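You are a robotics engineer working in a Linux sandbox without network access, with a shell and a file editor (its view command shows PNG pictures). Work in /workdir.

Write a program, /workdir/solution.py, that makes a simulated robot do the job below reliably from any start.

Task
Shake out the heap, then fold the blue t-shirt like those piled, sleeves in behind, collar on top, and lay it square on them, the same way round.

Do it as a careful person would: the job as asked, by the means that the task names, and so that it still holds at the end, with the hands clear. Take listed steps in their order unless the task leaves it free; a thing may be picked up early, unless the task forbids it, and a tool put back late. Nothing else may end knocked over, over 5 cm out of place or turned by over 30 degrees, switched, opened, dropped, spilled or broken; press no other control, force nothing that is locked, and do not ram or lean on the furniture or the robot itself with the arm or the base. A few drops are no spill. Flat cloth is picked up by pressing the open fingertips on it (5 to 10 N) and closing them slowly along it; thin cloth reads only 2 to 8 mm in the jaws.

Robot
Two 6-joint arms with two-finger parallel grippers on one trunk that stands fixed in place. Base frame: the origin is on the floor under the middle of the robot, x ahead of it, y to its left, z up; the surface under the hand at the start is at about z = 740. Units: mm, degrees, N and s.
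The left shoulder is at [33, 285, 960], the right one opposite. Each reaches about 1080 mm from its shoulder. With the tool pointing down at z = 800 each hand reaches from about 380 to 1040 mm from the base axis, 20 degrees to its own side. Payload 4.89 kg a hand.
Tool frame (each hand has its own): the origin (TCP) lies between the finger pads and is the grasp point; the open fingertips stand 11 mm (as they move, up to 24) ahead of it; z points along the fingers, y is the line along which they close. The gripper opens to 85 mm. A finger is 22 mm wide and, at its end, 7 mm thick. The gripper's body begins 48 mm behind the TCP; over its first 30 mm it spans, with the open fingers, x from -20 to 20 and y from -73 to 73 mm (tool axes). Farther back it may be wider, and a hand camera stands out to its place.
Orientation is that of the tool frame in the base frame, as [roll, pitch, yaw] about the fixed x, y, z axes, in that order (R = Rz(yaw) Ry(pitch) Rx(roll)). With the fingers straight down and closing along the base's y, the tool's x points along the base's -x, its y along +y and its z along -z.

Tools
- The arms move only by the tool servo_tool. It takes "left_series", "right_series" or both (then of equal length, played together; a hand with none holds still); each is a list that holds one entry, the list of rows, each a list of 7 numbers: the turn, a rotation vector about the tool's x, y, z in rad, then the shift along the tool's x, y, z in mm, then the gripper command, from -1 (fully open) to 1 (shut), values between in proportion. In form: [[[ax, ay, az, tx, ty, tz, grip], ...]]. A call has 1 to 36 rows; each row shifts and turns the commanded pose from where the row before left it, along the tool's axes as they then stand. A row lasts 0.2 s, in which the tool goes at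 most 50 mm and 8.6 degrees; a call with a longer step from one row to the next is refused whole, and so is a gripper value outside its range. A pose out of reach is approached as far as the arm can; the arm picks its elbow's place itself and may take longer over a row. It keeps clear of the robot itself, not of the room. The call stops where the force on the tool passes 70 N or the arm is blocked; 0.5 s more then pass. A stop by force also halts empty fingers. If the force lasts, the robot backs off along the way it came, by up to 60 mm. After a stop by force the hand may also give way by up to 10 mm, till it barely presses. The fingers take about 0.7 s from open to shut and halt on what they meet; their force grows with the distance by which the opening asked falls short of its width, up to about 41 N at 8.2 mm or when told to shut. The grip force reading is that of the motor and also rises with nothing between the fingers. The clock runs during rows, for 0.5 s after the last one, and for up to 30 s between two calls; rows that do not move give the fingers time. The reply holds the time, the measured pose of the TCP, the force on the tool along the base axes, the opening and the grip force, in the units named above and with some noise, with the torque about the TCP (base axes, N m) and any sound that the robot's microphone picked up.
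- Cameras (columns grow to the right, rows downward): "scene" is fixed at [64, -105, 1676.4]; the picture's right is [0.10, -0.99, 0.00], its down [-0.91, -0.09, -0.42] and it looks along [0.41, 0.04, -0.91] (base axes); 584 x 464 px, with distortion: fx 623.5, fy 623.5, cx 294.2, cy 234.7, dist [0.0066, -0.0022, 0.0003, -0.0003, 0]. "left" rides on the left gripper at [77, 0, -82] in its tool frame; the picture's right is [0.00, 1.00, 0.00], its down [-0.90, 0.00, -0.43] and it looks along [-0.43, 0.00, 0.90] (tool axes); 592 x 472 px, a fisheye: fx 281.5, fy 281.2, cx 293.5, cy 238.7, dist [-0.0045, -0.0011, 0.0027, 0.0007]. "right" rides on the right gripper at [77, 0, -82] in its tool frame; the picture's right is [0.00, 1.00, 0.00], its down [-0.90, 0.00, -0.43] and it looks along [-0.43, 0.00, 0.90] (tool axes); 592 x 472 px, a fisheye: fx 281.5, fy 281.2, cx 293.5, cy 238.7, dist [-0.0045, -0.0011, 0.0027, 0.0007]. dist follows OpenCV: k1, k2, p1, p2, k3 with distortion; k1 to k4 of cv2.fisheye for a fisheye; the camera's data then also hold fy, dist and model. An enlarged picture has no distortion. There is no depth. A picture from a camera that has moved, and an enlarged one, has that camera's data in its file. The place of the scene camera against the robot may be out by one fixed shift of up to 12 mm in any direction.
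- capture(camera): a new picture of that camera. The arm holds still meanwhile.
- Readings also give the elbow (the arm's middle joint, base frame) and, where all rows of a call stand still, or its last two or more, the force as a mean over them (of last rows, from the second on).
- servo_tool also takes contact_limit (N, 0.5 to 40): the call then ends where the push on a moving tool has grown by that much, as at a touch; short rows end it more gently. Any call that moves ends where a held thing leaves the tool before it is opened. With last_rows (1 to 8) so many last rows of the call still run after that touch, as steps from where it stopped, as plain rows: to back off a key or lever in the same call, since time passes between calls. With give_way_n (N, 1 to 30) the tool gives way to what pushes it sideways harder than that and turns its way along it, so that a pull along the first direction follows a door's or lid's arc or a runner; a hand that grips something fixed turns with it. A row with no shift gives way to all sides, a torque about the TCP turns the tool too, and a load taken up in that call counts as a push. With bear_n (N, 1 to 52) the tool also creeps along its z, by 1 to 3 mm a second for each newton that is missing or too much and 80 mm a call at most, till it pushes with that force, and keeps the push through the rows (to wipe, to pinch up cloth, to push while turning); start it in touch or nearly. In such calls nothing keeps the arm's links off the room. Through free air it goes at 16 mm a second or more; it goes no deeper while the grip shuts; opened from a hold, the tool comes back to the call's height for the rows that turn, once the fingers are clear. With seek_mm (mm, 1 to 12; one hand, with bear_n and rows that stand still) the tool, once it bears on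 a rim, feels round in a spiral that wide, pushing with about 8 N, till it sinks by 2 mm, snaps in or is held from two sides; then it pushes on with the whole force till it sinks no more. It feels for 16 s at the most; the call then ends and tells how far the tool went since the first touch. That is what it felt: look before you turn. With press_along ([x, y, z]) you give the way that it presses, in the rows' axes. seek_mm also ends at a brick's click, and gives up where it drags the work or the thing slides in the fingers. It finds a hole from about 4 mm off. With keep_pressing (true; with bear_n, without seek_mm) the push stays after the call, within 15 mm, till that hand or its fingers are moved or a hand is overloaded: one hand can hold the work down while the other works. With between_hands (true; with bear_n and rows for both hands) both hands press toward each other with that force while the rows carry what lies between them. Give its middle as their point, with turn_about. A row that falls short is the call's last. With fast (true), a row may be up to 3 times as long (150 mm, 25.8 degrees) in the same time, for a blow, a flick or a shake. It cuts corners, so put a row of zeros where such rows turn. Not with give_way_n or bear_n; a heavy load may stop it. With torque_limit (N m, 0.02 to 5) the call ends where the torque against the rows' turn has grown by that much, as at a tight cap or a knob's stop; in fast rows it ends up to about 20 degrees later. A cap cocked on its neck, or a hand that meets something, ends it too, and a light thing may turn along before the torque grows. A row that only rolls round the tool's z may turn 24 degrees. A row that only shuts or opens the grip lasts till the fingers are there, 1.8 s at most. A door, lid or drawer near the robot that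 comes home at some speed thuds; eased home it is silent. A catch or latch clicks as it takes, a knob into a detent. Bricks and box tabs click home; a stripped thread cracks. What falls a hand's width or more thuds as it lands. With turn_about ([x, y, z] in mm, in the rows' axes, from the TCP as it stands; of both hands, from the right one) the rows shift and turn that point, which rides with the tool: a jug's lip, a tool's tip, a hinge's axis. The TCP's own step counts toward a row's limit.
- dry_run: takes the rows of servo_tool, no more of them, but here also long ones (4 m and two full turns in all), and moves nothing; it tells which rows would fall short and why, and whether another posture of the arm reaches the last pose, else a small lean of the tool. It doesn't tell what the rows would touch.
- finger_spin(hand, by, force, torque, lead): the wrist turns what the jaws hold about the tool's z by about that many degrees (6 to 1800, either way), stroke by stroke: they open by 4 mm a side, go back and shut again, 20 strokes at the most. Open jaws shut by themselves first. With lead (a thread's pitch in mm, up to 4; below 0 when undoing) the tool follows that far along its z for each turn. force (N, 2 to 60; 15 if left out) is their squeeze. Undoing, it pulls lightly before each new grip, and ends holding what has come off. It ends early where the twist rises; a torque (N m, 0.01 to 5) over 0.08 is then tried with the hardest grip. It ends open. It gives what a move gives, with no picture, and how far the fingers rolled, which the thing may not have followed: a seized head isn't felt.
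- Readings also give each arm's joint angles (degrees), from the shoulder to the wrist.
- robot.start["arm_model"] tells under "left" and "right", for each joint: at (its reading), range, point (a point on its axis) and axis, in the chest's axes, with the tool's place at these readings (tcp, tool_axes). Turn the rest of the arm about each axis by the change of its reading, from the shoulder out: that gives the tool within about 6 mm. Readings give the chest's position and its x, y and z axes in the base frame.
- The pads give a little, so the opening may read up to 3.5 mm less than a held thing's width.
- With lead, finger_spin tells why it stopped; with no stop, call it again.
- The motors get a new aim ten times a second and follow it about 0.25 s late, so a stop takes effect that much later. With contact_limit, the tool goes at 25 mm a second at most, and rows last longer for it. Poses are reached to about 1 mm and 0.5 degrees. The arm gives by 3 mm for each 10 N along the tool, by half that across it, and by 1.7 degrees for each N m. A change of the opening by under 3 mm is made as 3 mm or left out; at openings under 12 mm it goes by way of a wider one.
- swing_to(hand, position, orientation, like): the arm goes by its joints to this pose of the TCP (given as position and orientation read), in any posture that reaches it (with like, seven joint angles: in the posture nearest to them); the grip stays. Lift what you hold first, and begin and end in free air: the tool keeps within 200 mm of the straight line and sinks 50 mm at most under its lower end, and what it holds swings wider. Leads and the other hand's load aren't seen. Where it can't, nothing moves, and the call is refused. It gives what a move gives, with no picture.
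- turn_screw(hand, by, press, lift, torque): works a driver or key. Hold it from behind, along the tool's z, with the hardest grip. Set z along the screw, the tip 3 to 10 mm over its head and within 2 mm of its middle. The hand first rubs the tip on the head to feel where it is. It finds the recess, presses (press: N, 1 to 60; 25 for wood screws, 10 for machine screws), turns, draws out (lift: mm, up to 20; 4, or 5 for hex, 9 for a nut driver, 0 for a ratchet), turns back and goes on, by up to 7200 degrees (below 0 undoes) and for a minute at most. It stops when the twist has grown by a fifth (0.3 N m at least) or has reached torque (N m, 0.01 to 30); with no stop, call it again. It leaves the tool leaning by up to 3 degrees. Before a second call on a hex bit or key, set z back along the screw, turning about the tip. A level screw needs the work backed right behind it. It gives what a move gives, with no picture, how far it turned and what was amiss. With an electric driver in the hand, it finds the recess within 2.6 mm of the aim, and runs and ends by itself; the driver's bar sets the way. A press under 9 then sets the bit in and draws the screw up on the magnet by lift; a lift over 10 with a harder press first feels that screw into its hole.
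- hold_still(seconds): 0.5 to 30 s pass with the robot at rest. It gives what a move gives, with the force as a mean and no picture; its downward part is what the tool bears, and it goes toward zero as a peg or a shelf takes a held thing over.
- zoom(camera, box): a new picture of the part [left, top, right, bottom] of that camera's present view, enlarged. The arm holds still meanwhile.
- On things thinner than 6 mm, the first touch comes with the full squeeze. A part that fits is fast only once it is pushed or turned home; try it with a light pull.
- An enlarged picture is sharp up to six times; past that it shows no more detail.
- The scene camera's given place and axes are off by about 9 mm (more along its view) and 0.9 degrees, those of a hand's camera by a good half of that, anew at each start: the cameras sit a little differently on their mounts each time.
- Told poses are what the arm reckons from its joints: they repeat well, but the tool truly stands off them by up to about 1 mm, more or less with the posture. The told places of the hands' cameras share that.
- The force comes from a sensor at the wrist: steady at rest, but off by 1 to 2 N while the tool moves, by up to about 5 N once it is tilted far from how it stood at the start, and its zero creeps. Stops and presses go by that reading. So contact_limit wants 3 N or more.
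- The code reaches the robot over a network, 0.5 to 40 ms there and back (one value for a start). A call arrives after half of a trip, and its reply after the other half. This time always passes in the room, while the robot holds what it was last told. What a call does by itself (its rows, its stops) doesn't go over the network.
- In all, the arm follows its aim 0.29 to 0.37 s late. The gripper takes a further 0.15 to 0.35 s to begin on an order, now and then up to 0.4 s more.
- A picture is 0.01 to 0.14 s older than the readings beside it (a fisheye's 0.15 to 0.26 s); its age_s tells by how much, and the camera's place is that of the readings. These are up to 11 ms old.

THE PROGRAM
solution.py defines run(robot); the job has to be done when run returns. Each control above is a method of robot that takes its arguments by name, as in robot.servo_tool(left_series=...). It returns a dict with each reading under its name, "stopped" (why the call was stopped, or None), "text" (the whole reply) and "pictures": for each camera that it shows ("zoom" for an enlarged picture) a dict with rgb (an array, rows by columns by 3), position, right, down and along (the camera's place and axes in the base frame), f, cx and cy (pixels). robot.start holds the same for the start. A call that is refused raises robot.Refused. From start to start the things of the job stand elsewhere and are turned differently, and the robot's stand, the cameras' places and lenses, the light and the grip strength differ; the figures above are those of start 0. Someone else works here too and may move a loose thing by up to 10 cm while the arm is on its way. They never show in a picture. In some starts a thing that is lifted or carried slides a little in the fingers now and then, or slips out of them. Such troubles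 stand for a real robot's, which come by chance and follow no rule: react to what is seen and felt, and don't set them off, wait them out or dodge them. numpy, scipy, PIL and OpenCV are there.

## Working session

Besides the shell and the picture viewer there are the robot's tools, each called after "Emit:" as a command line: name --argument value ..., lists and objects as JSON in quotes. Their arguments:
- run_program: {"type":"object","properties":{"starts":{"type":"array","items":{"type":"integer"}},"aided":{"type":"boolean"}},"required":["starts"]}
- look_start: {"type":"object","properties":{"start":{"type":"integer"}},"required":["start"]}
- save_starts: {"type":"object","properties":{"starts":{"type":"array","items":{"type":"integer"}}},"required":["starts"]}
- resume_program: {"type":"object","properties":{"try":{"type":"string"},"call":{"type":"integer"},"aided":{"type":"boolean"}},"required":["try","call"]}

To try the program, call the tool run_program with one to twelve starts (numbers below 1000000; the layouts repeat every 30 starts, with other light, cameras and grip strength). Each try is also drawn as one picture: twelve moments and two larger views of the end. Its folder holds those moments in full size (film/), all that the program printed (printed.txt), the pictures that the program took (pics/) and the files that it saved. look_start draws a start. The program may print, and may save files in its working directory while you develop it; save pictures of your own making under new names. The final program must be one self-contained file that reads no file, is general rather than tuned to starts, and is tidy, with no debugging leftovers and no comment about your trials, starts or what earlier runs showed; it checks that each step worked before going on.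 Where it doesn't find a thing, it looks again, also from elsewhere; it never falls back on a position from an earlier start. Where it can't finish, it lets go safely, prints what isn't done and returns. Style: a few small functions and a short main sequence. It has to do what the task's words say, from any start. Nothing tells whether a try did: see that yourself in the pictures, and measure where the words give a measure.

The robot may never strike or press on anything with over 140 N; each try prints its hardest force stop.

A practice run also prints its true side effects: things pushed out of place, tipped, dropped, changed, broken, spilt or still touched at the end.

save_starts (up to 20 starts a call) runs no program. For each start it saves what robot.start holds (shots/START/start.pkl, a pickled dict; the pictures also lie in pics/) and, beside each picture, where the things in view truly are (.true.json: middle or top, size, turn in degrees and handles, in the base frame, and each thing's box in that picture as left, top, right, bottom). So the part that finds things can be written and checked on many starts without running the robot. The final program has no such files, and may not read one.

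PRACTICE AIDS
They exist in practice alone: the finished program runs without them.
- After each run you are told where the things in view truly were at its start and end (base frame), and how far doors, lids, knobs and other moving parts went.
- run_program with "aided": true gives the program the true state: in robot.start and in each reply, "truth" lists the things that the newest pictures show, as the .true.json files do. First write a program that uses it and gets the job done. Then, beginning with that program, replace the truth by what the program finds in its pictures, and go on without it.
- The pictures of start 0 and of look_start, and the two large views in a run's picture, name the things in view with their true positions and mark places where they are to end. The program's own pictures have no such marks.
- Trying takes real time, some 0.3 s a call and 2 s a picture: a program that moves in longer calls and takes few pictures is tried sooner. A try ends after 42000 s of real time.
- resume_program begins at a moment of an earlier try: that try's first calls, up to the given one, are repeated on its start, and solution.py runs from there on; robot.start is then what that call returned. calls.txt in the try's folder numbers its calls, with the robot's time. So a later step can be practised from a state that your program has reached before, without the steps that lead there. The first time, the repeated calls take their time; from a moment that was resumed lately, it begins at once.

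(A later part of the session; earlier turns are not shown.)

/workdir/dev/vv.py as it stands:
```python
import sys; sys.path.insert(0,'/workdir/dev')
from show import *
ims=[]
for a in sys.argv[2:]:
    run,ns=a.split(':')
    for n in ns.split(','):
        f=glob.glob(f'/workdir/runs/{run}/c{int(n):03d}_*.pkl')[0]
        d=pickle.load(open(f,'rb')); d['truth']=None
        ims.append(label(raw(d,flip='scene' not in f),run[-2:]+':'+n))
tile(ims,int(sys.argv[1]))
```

```bash
cd /workdir; for s in 114 118 62 70 80; do echo == $s; grep -E "^strip|^neat|^pins|^topped|^slope|^pile|^collar|^mount|^crease|^finished|^snap" runs/031_start$s/log.txt; grep -A40 "^pins" runs/031_start$s/log.txt | grep -E "^#.*rows|cap" | cut -c1-170; done; cat dev/fv.py
```

```text
== 114
mount left [ 0.  13.5]
mount right [ -1.4 -12.8]
crease [151.3 134.9] 3.5
strip [459.1 476.5] 90.37 len 705.13 w [275.4 274.6] bulge 3.32 skew 9.35 letters 0
neat True
collar due [460.1 320. ] held 670.13 hang 287.13
collar seen [460.8 323.6]
strip [467.9 344.8] 90.75 len 362.91 w [282.4 284.9] bulge 12.78 skew 3.08 letters 0
neat True
pins {'left': array([585.6, 308. ]), 'right': array([351.2, 304.9])} hem 54.83 inner 70.83 bite 64.83
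snap pinched
pile [ 456.7 -425.8] 10.51 346.99 272.28
snap landed
snap swept
snap end
topped over 4.0 print 750 660 [-6.  -0.5] [1.1 1.4]
slope -0.16
snap turned
snap turned
snap timeout
finished ['survey', 'heap', 'tip', 'ends', 'side', 'near side', 'far side', 'half', 'astray'] 6706.95
#82 rows 4 t=155.9 (+2.5) real 7 |l [ 624  347 1013] F[-0.7 -0.2  0.4] w85.3 
#83 rows 13 t=159.9 (+4.0) real 55 |l [586 309 785] F[-0.4 -0.3  0.1] w65.3 |r [353 305 785] F[0.3 0.1 0.8] w65.3 
#84 rows 3 t=161.2 (+1.3) real 54 |l [586 310 761] F[-2.2  0.6  6.7] w65.5 |r [351 308 761] F[ 1.4 -0.5  4.9] w65.5 
#85 rows 12 t=164.7 (+3.5) real 189 |l [587 281 769] F[-2.4  2.1  8.1] w3.9 |r [350 277 769] F[ 0.7 -1.6 10.2] w3.9 
#86 rows 3 t=166.5 (+1.8) real 64 |l [586 307 782] F[-0.4 -0.2  0.2] w79.6 |r [351 304 781] F[ 0.2  0.1 -0.1] w78.8 
#87 rows 3 t=167.7 (+1.2) real 54 |l [586 310 757] F[-0.7 -0.3  5.4] w80.1 |r [350 307 757] F[1.  1.  3.9] w79.6 
#88 rows 15 t=171.3 (+3.6) real 222 |l [588 274 770] F[-1.3  3.6 14.2] w8.1 |r [351 271 769] F[0.1 2.  7.2] w5.2 
#89 rows 3 t=173.1 (+1.8) real 106 |r [352 304 782] F[0.5 0.1 0.3] w84.0 
#90 rows 3 t=174.3 (+1.2) real 63 |r [352 306 756] F[ 0.8 -1.6  7.6] w85.3 
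#91 rows 16 t=178.1 (+3.8) real 265 |r [352 271 772] F[ 1.8  4.7 14.4] w8.8 
#92 cap left
#93 cap right [[521, 277, 751], [401, 256, 786], [530, 214, 746], [392, 212, 750]] [485.0, 294.0, 763.0] 0.25
#94 rows 17 t=182.1 (+4.0) real 222 |l [ 229 -346 1125] F[ 0.4 -2.6 -2.2] w4.7 |r [ 276 -584 1128] F[-1.1  1.  -0.9] w7.5 
#95 rows 17 t=186.1 (+4.0) real 170 |l [ 539 -287  834] F[-0.9 -0.9  3.3] w4.4 |r [ 585 -522  833] F[0.4 0.6 1.9] w7.5 
#96 cap left
#97 cap right [[551, -354, 804], [604, -465, 825], [490, -375, 795], [409, -436, 793]] [544.0, -391.0, 830.0] 0.25
#98 rows 4 t=188.0 (+1.9) real 56 |l [ 596 -278  823] F[-0.1 -0.3  0.6] w30.4 |r [ 640 -513  824] F[-0.5  0.2  0.8] w29.6 
#99 cap left
#100 cap right [[553, -354, 805], [611, -460, 789], [490, -375, 796], [409, -436, 793]] [607.0, -381.0, 789.0] 0.28
#101 rows 25 t=193.7 (+5.7) real 43 |l [ 570  261 1105] F[-0.1 -0.1  0.4] w85.3 |r [ 455 -501 1122] F[0.7 0.3 0.4] w85.3 
#102 cap scene
#103 cap left
#104 cap right [[552, -354, 805], [611, -460, 789], [490, -375, 796], [409, -436, 793]] [607.0, -381.0, 789.0] 0.28
#105 rows 10 t=196.4 (+2.7) real 5 |r [ 456 -348 1124] F[0.7 0.  0.5] w85.3 
#106 cap right [[552, -354, 805], [611, -460, 789], [490, -375, 796], [409, -436, 793]] [607.0, -381.0, 789.0] 0.28
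#107 rows 4 t=197.8 (+1.4) real 3 |r [ 547 -624  933] F[0.1 0.9 0.7] w85.3 
#108 cap right [[552, -354, 805], [611, -460, 789], [490, -375, 796], [409, -436, 793]] [607.0, -381.0, 789.0] 0.28
#109 rows 7 t=200.7 (+2.9) real 8 |l [ 570  261 1104] F[ 0.  -0.1  0.6] w85.3 |r [ 570  -92 1102] F[0.6 0.4 0.5] w85.3 
== 118
mount left [-4.2  2.1]
mount right [-9.5  3.3]
crease [131.6 135.7] 3.77
strip [456.8 507.8] 90.2 len 678.61 w [268.4 269.6] bulge 2.82 skew 2.14 letters 0
neat True
collar due [457.5 320. ] held 641.11 hang 258.11
collar seen [464.5 334.3]
strip [460.5 335.3] 93.75 len 367.3 w [272.5 278.4] bulge 6.43 skew 4.62 letters 0
neat True
pins {'left': array([575.3, 300. ]), 'right': array([351.2, 285.3])} hem 63.6 inner 79.6 bite 73.6
snap pinched
pile [ 548.6 -407.6] -15.66 350.78 276.07
snap landed
snap swept
snap end
topped over 2404.0 print 770 682 [-5.   0.2] [17.1 -9.9]
snap turned
snap turned
snap timeout
finished ['survey', 'heap', 'tip', 'ends', 'ends', 'side', 'side', 'near side', 'far side', 'half', 'astray'] 7205.04
#101 rows 4 t=197.2 (+2.7) real 8 |l [ 616  338 1014] F[-0.4  0.6  0. ] w85.1 
#102 rows 13 t=201.3 (+4.1) real 47 |l [576 302 785] F[-0.5  0.5  0.6] w74.1 |r [351 285 785] F[-0.2  0.4  0.2] w74.1 
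#103 rows 3 t=203.3 (+2.0) real 68 |l [576 303 758] F[-0.2  1.2  1.3] w84.0 |r [350 288 759] F[-0.5  0.1  5.1] w74.8 
#104 rows 3 t=204.5 (+1.2) real 35 |l [576 301 758] F[-2.1 -0.1 11. ] w75.2 
#105 rows 14 t=208.7 (+4.2) real 163 |l [580 267 769] F[-0.4 -1.1 13.5] w10.3 |r [353 253 768] F[0.7 1.7 4.5] w7.1 
#106 cap left
#107 cap right [[519, 251, 754], [418, 236, 751], [537, 208, 745], [413, 198, 757]] [456.0, 279.0, 763.0] 0.25
#108 rows 16 t=212.8 (+4.1) real 146 |l [ 348 -228 1130] F[ 0.6  2.6 -0.9] w6.9 |r [ 289 -450 1137] F[-0.6 -0.2 -0.6] w6.4 
#109 rows 18 t=217.0 (+4.2) real 144 |l [ 678 -322  832] F[-1.9 -0.7  1.9] w6.9 |r [ 621 -546  832] F[-0.3  1.1  1.6] w6.4 
#110 cap left
#111 cap right [[663, -364, 789], [387, -169, 742], [533, -416, 790], [591, -346, 788]] [633.0, -440.0, 828.0] 0.28
#112 rows 4 t=219.1 (+2.1) real 80 |l [ 728 -333  830] F[-1.4 -0.5  1.3] w29.7 |r [ 676 -561  823] F[-0.2  0.4  0. ] w30.8 
#113 cap left
#114 cap right [[662, -364, 790], [387, -169, 742], [533, -416, 788], [591, -346, 788]] [694.0, -458.0, 805.0] 0.32
#115 rows 23 t=224.4 (+5.3) real 62 |l [ 568  357 1105] F[0.  0.3 0.6] w85.1 |r [ 547 -486 1124] F[-0.2  0.1 -0.2] w85.1 
#116 cap scene
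#117 cap left
#118 cap right [[662, -364, 790], [387, -169, 742], [533, -416, 788], [591, -346, 788]] [703.0, -461.0, 789.0] 0.32
#119 rows 10 t=227.1 (+2.7) real 8 |r [ 549 -330 1124] F[-0.4 -0.3 -0.1] w85.1 
#120 cap right [[662, -364, 790], [387, -169, 742], [533, -416, 788], [591, -346, 788]] [703.0, -461.0, 789.0] 0.32
#121 rows 4 t=229.4 (+2.3) real 5 |r [ 639 -606  935] F[-0.3  0.2  0.1] w85.1 
#122 cap right [[662, -364, 790], [387, -169, 742], [533, -416, 788], [591, -346, 788]] [703.0, -461.0, 789.0] 0.32
#123 rows 7 t=232.3 (+2.9) real 6 |l [ 570  358 1104] F[-0.2  0.2  0.6] w85.1 |r [ 569  -61 1106] F[-0.2  0.5  0. ] w85.1 
#124 cap left
#125 cap right [[662, -364, 790], [387, -169, 742], [533, -416, 788], [591, -346, 788]] [703.0, -461.0, 789.0] 0.32
== 62
mount left [0.5 1.2]
mount right [-8.5  1.6]
crease [143. 143.] 3.64
strip [592.2 554.1] 90.08 len 682.43 w [270.1 267.3] bulge 3.91 skew 1.73 letters 0
neat True
collar due [592.6 320. ] held 643.43 hang 260.43
collar seen [600.8 342.1]
strip [599.1 340. ] 91.75 len 374.81 w [274.3 278.2] bulge 3.6 skew 1.48 letters 0
neat True
pins {'left': array([713.8, 288.8]), 'right': array([487.6, 281.9])} hem 78.63 inner 94.63 bite 80
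snap pinched
pile [ 780.7 -366.4] 12.42 358.78 282.95
snap landed
snap swept
snap end
topped over 0.0 print 802 699 [-4.8  0.1] [ 9.7 -1.9]
slope 0.03
snap turned
snap turned
finished ['survey', 'heap', 'tip', 'ends', 'side', 'side', 'near side', 'far side', 'half', 'pile'] 6566.27
#92 rows 4 t=184.3 (+2.7) real 7 |l [ 752  328 1015] F[ 0.7  0.1 -0.8] w85.1 
#93 rows 13 t=188.5 (+4.2) real 39 |l [714 291 785] F[-0.3 -0.4  0.6] w80.4 |r [487 283 787] F[0.1 0.3 0. ] w80.0 
#94 rows 3 t=189.8 (+1.3) real 59 |l [715 291 758] F[-1.9  0.9  9.1] w81.5 |r [487 284 757] F[0.8 0.1 3.6] w80.4 
#95 rows 15 t=194.1 (+4.3) real 289 |l [717 254 772] F[-2.   3.6 15.2] w10.1 |r [488 247 771] F[-0.5  2.5  9.7] w8.4 
#96 cap left
#97 cap right [[648, 246, 766], [537, 225, 749], [670, 208, 747], [530, 190, 752]] [604.0, 273.0, 747.0] 0.24
#98 rows 16 t=197.9 (+3.8) real 231 |l [ 500 -309 1123] F[ 0.5 -0.7 -1.5] w8.4 |r [ 554 -535 1130] F[ 0.1  1.3 -1.2] w7.6 
#99 rows 18 t=202.2 (+4.3) real 264 |l [ 840 -224  831] F[ 2.8 -2.1  1.5] w8.7 |r [ 901 -458  835] F[-0.4  1.9  2. ] w8.0 
#100 cap left
#101 cap right [[866, -291, 834], [885, -412, 796], [817, -289, 808], [831, -417, 797]] [852.0, -349.0, 813.0] 0.22
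#102 rows 4 t=204.1 (+1.9) real 75 |l [ 873 -199  830] F[ 0.9 -0.5 -1. ] w29.6 |r [ 953 -446  824] F[ 0.1  0.3 -0.1] w30.0 
#103 cap left
#104 cap right [[905, -291, 797], [887, -411, 800], [817, -289, 808], [831, -416, 798]] [942.0, -329.0, 811.0] 0.26
#105 rows 25 t=209.9 (+5.8) real 58 |l [ 752  401 1102] F[ 1.1 -0.5  0.6] w85.1 |r [ 780 -442 1123] F[ 1.1  0.5 -0.1] w84.7 
#106 cap scene
#107 cap left
#108 cap right [[905, -291, 797], [887, -412, 800], [817, -289, 808], [830, -416, 798]] [941.0, -329.0, 801.0] 0.26
#109 rows 10 t=212.8 (+2.9) real 5 |r [ 780 -290 1124] F[ 0.4  0.  -0.1] w84.7 
#110 cap right [[905, -291, 797], [887, -412, 800], [817, -289, 808], [830, -416, 798]] [941.0, -329.0, 801.0] 0.26
#111 rows 4 t=215.2 (+2.4) real 6 |r [ 872 -563  934] F[ 0.2 -0.6 -0.5] w84.7 
#112 cap right [[905, -291, 797], [887, -412, 800], [817, -289, 808], [830, -416, 798]] [941.0, -329.0, 801.0] 0.26
#113 rows 7 t=217.4 (+2.2) real 4 |l [ 756  400 1104] F[ 0.  -0.3  0.3] w85.1 |r [ 738  -19 1102] F[0.3 0.4 0.1] w84.7 
== 70
mount left [5.2 8.8]
mount right [1.1 2.4]
crease [127.8 141.3] 8.13
strip [556.4 637.1] 89.41 len 679.7 w [273.  287.1] bulge 10.35 skew 0.72 letters 0
neat True
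collar due [553.3 332.6] held 643.7 hang 260.7
collar seen [547.4 327.1]
strip [544.8 324.3] 91.5 len 368.03 w [274.6 292.2] bulge 3.36 skew 0.8 letters 0
neat True
pins {'left': array([659.3, 283.8]), 'right': array([432.7, 277.9])} hem 65.06 inner 81.06 bite 75.06
snap pinched
pile [ 720.5 -275.6] 17.99 354.95 278.97
snap landed
snap swept
snap end
topped over 264.0 print 783 697 [-6.4  0.7] [ 15.1 -19.7]
snap turned
snap turned
snap timeout
finished ['survey', 'heap', 'tip', 'ends', 'side', 'side', 'near side', 'far side', 'half', 'astray'] 6467.3
#95 rows 4 t=181.5 (+2.6) real 5 |l [ 699  323 1014] F[0.6 0.  0.2] w84.8 
#96 rows 12 t=185.4 (+3.9) real 9 |l [660 284 785] F[ 0.8 -0.7  0.2] w74.8 |r [431 277 785] F[ 0.4  0.1 -0.3] w75.3 
#97 rows 3 t=186.6 (+1.2) real 42 |l [661 287 758] F[-0.1  0.1  5.9] w75.3 |r [432 280 759] F[-0.1 -1.   4.2] w75.9 
#98 rows 14 t=190.7 (+4.1) real 248 |l [662 251 770] F[0.  2.4 9.1] w6.8 |r [433 246 770] F[1.  2.4 9.2] w10.0 
#99 cap left
#100 cap right [[583, 230, 756], [490, 240, 759], [613, 189, 746], [497, 186, 751]] [529.0, 265.0, 748.0] 0.25
#101 rows 16 t=194.5 (+3.8) real 213 |l [ 443 -245 1136] F[-0.1 -0.4 -0.1] w4.9 |r [ 516 -466 1135] F[ 0.2  0.9 -2. ] w9.2 
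#102 rows 18 t=198.8 (+4.3) real 249 |l [ 786 -130  835] F[ 0.3 -0.7  1.5] w4.9 |r [ 859 -354  834] F[0.  0.3 1.7] w9.7 
#103 cap left
#104 cap right [[802, -207, 794], [845, -292, 813], [740, -209, 806], [776, -302, 800]] [816.0, -263.0, 814.0] 0.25
#105 rows 4 t=200.8 (+2.0) real 120 |l [ 835 -113  827] F[ 0.2  0.9 -0.4] w30.0 |r [ 911 -334  824] F[-0.1 -0.1  1.7] w30.8 
#106 cap left
#107 cap right [[802, -208, 793], [852, -282, 797], [739, -210, 806], [775, -302, 801]] [843.0, -264.0, 814.0] 0.27
#108 rows 25 t=206.5 (+5.7) real 87 |l [ 703  448 1103] F[0.  0.  0.3] w85.3 |r [ 719 -354 1121] F[ 1.4 -0.6 -0.5] w85.3 
#109 cap scene
#110 cap left
#111 cap right [[801, -208, 793], [852, -282, 798], [739, -210, 806], [775, -302, 801]] [891.0, -249.0, 789.0] 0.29
#112 rows 10 t=209.2 (+2.7) real 7 |r [ 720 -199 1125] F[ 0.7 -0.1 -0.5] w85.3 
#113 cap right [[801, -208, 793], [852, -282, 798], [739, -210, 806], [775, -302, 801]] [891.0, -249.0, 789.0] 0.29
#114 rows 4 t=211.5 (+2.3) real 5 |r [ 809 -475  933] F[ 0.8 -0.3  0. ] w85.3 
#115 cap right [[801, -208, 793], [852, -282, 798], [739, -210, 806], [775, -302, 801]] [891.0, -249.0, 789.0] 0.29
#116 rows 7 t=214.4 (+2.9) real 7 |l [ 704  446 1104] F[0.1 0.2 0.9] w85.3 |r [ 670   82 1105] F[ 0.6  0.1 -0.5] w85.3 
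#117 cap left
#118 cap right [[801, -208, 793], [852, -282, 798], [739, -210, 806], [775, -302, 801]] [891.0, -249.0, 789.0] 0.29
== 80
mount left [7.8 1.4]
mount right [-3.  -3.6]
crease [138.9 153.3] 11.54
strip [472.2 516.4] 87.2 len 676.2 w [276.7 275.1] bulge 9.97 skew 3.13 letters 0
neat True
collar due [462.6 320.2] held 638.7 hang 255.7
collar seen [466.8 351.6]
strip [462.3 344. ] 90.0 len 373.26 w [275.3 277.1] bulge 4.13 skew 0.55 letters 0
neat True
pins {'left': array([576. , 292.5]), 'right': array([348.7, 292.5])} hem 75.52 inner 91.52 bite 80
snap pinched
pile [ 628.3 -409.6] 6.7 357.78 281.67
snap landed
snap swept
snap end
topped over 0.0 print 794 715 [-5.6 -0. ] [ 7.1 -1.4]
slope -0.01
snap turned
snap turned
finished ['survey', 'heap', 'tip', 'ends', 'side', 'side', 'near side', 'far side', 'half', 'pile'] 6502.76
#90 rows 4 t=176.2 (+1.9) real 3 |l [ 615  332 1013] F[-0.2 -0.6 -0.7] w85.3 
#91 rows 13 t=179.5 (+3.3) real 27 |l [578 293 784] F[ 0.1 -0.3  0.5] w79.9 |r [347 293 788] F[ 0.2 -0.5  0.4] w80.5 
#92 rows 3 t=180.8 (+1.3) real 49 |l [577 294 758] F[ 0.2 -0.6  5.1] w80.7 |r [348 295 757] F[ 1.2 -1.2  5.2] w80.7 
#93 rows 15 t=184.4 (+3.6) real 237 |l [577 258 770] F[-0.5  3.4 10.5] w8.1 |r [349 259 771] F[ 1.6  3.3 11.8] w8.1 
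#94 cap left
#95 cap right [[505, 259, 757], [429, 242, 753], [523, 218, 748], [390, 225, 749]] [466.0, 278.0, 751.0] 0.24
#96 rows 17 t=188.6 (+4.2) real 227 |l [ 370 -322 1128] F[ 0.4 -0.5 -0.4] w7.6 |r [ 399 -554 1133] F[-0.8  0.4  0.3] w7.3 
#97 rows 18 t=192.8 (+4.2) real 301 |l [ 707 -279  832] F[-0.7 -1.5  2. ] w7.6 |r [ 738 -510  834] F[-0.3  0.8  2.7] w7.3 
#98 cap left
#99 cap right [[725, -354, 821], [730, -430, 800], [663, -348, 805], [686, -462, 797]] [701.0, -400.0, 822.0] 0.23
#100 rows 4 t=194.8 (+2.0) real 99 |l [ 761 -271  829] F[-0.8 -0.3 -0.7] w30.5 |r [ 796 -506  823] F[ 0.3 -0.5  0.5] w30.0 
#101 cap left
#102 cap right [[744, -358, 796], [730, -428, 793], [663, -348, 806], [686, -462, 799]] [745.0, -404.0, 811.0] 0.26
#103 rows 25 t=200.5 (+5.7) real 67 |l [ 629  352 1104] F[-0.3 -0.1 -0.1] w85.3 |r [ 628 -487 1123] F[ 0.3 -0.3 -0.4] w85.3 
#104 cap scene
#105 cap left
#106 cap right [[744, -358, 796], [730, -428, 793], [663, -348, 806], [686, -462, 799]] [745.0, -404.0, 808.0] 0.26
#107 rows 10 t=203.5 (+3.0) real 6 |r [ 628 -332 1124] F[ 0.1 -0.4  0.1] w85.3 
#108 cap right [[744, -358, 796], [730, -428, 793], [663, -348, 806], [686, -462, 799]] [745.0, -404.0, 808.0] 0.26
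#109 rows 4 t=205.9 (+2.4) real 6 |r [ 718 -609  934] F[ 0.3 -0.3  0.2] w85.3 
#110 cap right [[744, -358, 796], [730, -428, 793], [663, -348, 806], [686, -462, 799]] [745.0, -404.0, 808.0] 0.26
#111 rows 7 t=209.0 (+3.1) real 7 |l [ 629  352 1104] F[-0.1 -0.5  0.6] w85.3 |r [ 632  -81 1103] F[ 0.5 -0.1  0.3] w85.3 
# final view: packet in the pile's true frame.  fv.py run:n ...
import sys; sys.path.insert(0,'/workdir/dev')
from show import *
from lay import LAY
L={v[0]:v for v in LAY.values()}
def final(run,n,z=795,res=1.,pile=None):
    d=pickle.load(open(glob.glob(f'/workdir/runs/{run}/c{int(n):03d}_*.pkl')[0],'rb'))
    _,_,px,py,ang=L[int(run.split('start')[1])%30]
    if pile: px,py,ang=pile
    a=np.radians(ang); up=np.array([np.cos(a),np.sin(a)]); lf=np.array([-up[1],up[0]])
    U,V=np.meshgrid(np.arange(230,-230,-res),np.arange(200,-200,-res),indexing='ij')
    P=np.dstack([px+U*up[0]+V*lf[0],py+U*up[1]+V*lf[1],0*U+z])
    u,v,_=project(d['pic'],P)
    im=cv2.remap(d['pic']['rgb'][:,:,::-1].copy(),u.astype('f4'),v.astype('f4'),cv2.INTER_CUBIC)
    f=lambda a,b:(int((200-b)/res),int((230-a)/res))
    cv2.rectangle(im,f(186,143),f(-186,-143),(0,255,255),1)
    fn=lambda p:f((p[:2]-[px,py])@up,(p[:2]-[px,py])@lf)
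    return label(marks(im,d,fn),run+':'+str(n))
if __name__=='__main__':
    tile([final(*a.split(':')[:2],*map(float,a.split(':')[2:])) for a in sys.argv[1:]],min(4,len(sys.argv)-1))
```

```bash
cd /workdir; python dev/fv.py 031_start114:104:797 031_start118:118:797 031_start62:108:797 031_start70:111:797 031_start80:106:797; cp out/m.png out/a.png; python dev/vv.py 4 031_start114:80,92,93,96 031_start118:100,106,107,110 031_start70:94,99,100,103; cp out/m.png out/b.png
```

```text
(no output)
```

View /workdir/out/a.png

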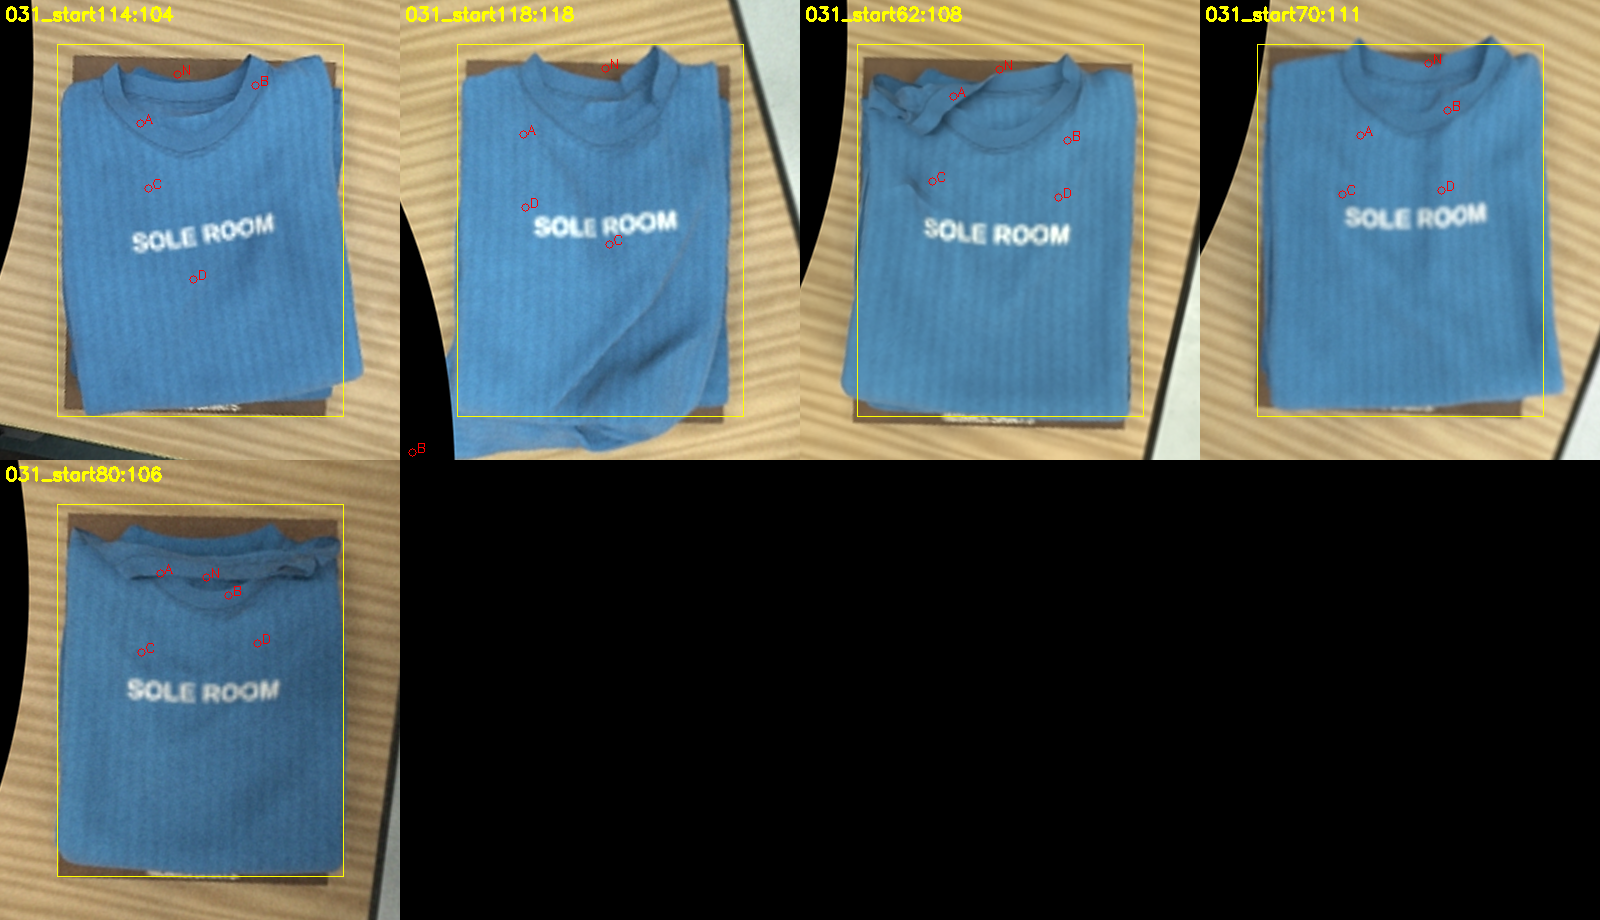

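View /workdir/out/b.png

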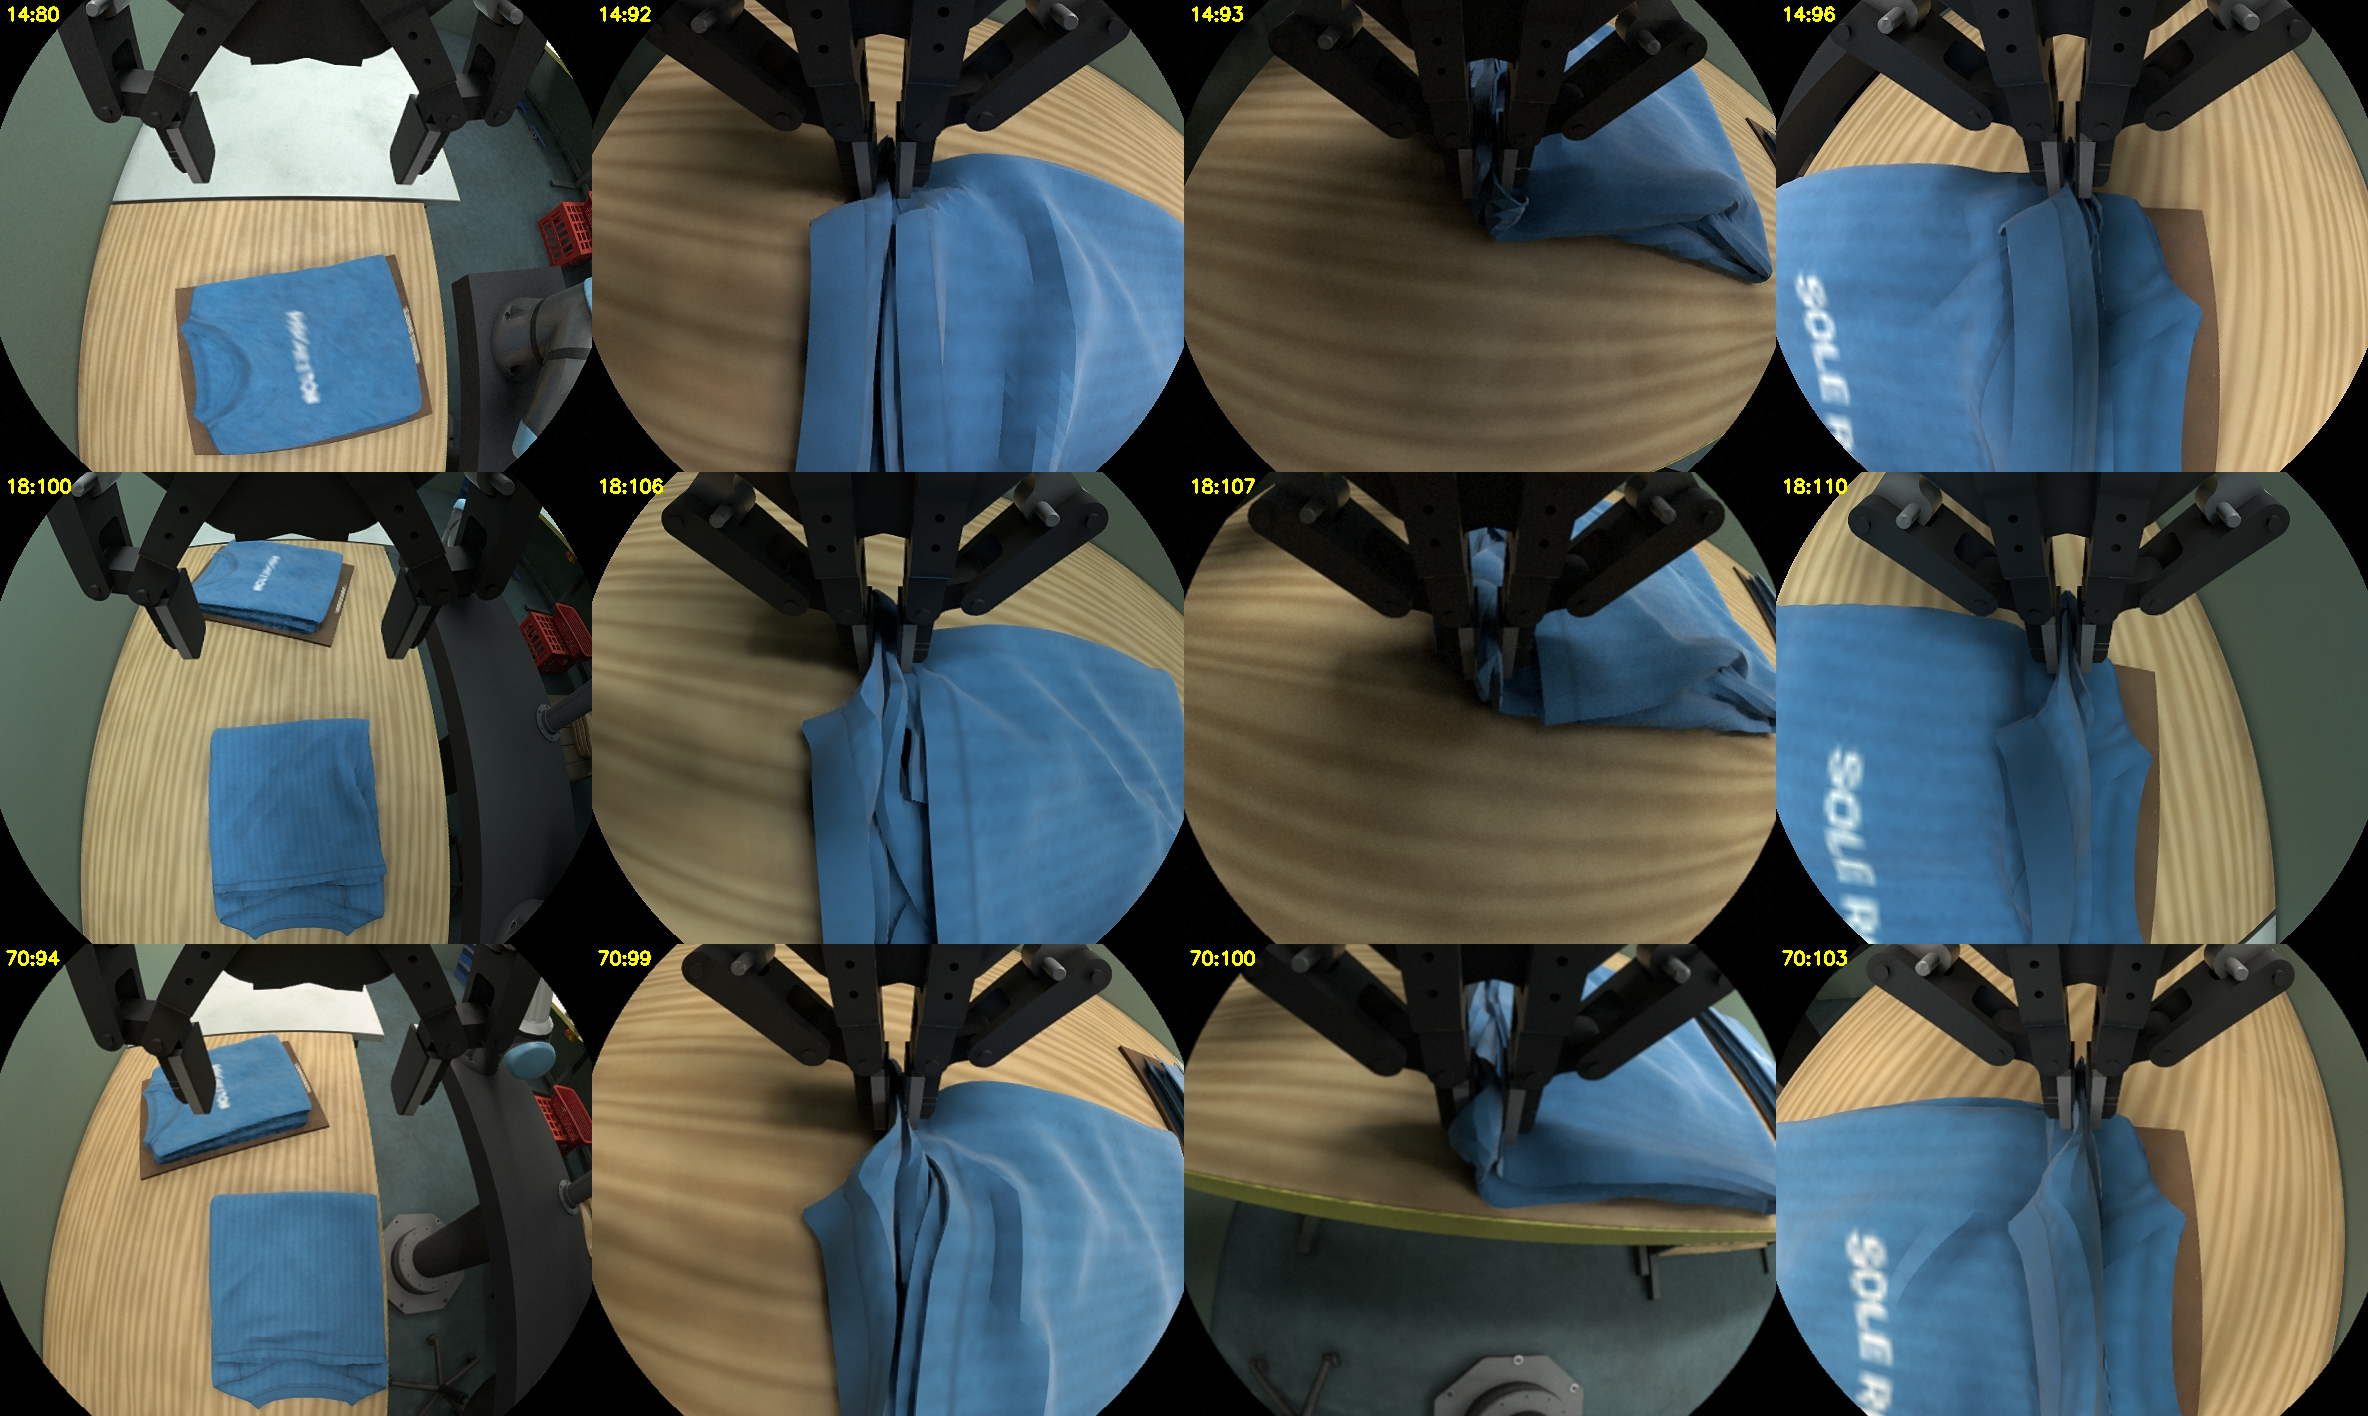

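```bash
cd /workdir; python dev/vv.py 4 031_start80:98,99,101,102 031_start62:100,101,103,104 031_start70:103,104,106,107; cp out/m.png out/b.png; ls runs | sed 's/_start.*//' | sort | uniq -c | tr '\n' ' '; for d in $(ls -d runs/0*_start* | awk -F_ '!s[$1]++'); do echo $d $(grep -ho '^def [a-z_]*' $d/solution.py 2>/dev/null | cut -c5- | grep -E 'pile|half|fold|drape|lay' | tr '\n' ' '); done; ls dev
```

```text
      1 004       6 005      12 006      10 007      10 008      10 009       1 010       1 011       1 012       1 013       1 014       1 015      12 016       6 017       6 018       3 019       3 020       6 021       1 022       1 023       1 024       6 025       1 026       1 027       1 028       6 029       6 030       6 031 runs/004_start3
runs/005_start0
runs/006_start13 layout
runs/007_start0
runs/008_start10
runs/009_start20
runs/010_start5 fold_sides lay_on_pile pile_pose
runs/011_start5 fold_sides lay_on_pile pile_pose
runs/012_start5 fold_sides lay_on_pile pile_pose
runs/013_start5 fold_sides lay_on_pile pile_pose
runs/014_start5 fold_sides lay_on_pile pile_pose
runs/015_start5 fold_sides fold_in_half lay_on_pile pile_pose
runs/016_start30 pile_pose lay_direction fold_sides lay_on_pile
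runs/017_start33 pile_pose fold_far_side fold_in_half lay_on_pile
runs/018_start33 pile_pose fold_far_side fold_in_half lay_on_pile
runs/019_start34 fold_far_side fold_in_half lay_on_pile
runs/020_start31 fold_far_side fold_in_half lay_on_pile
runs/021_start31 fold_far_side fold_in_half lay_on_pile take_off_pile fold fold_side
runs/022_start42 fold_far_side fold_in_half lay_on_pile take_off_pile lay_on_pile
runs/023_start42 fold_far_side fold_in_half lay_on_pile take_off_pile lay_on_pile
runs/024_start42 fold_far_side fold_in_half lay_on_pile take_off_pile lay_on_pile
runs/025_start0 fold_far_side fold_in_half lay_on_pile take_off_pile
runs/026_start42 fold_far_side fold_in_half lay_on_pile take_off_pile
runs/027_start42 fold_far_side fold_in_half lay_on_pile take_off_pile
runs/028_start42 fold_far_side fold_in_half lay_on_pile take_off_pile
runs/029_start0 fold_far_side fold_in_half lay_on_pile take_off_pile fold_strip fold_side play
runs/030_start61 fold_far_side fold_in_half lay_on_pile take_off_pile fold_strip fold_side
runs/031_start114 fold_far_side fold_in_half lay_on_pile take_off_pile fold_strip fold_side
bak028
bak030
cache
debug.py
e1.py
e10.py
e11.py
e2.py
e3.py
e4.py
e5.py
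e6.py
e7.py
e8.py
e9.py
fv.py
gap.py
gap2.py
geo.py
k1.py
k2.py
kin.py
lay.py
layouts.py
lib0.py
lib1.py
looks.py
m2.py
m3.py
m4.py
m5.py
m6.py
m7.py
m8.py
m9.py
mall.sh
mk.sh
mkr.sh
mock.py
mont.py
mont2.py
mr.py
old_p1c.py
old_p1d.py
old_p3c.py
old_p3d.py
old_p3e.py
old_p4.py
old_p4b.py
old_p4c.py
old_p4d.py
old_p4e.py
old_p4f.py
old_p4g.py
p1_arms.py
p2_see.py
p3_shirt.py
p4_do.py
p5_main.py
pk.py
r0.py
r1.py
r2.py
r3.py
r4.py
show.py
sol_021.py
st.py
t1.py
t10.py
t11.py
t12.py
t13.py
t14.py
t2.py
t3.py
t4.py
t5.py
t6.py
t7.py
t8.py
t9.py
tc.py
tv.py
v.py
vv.py
```

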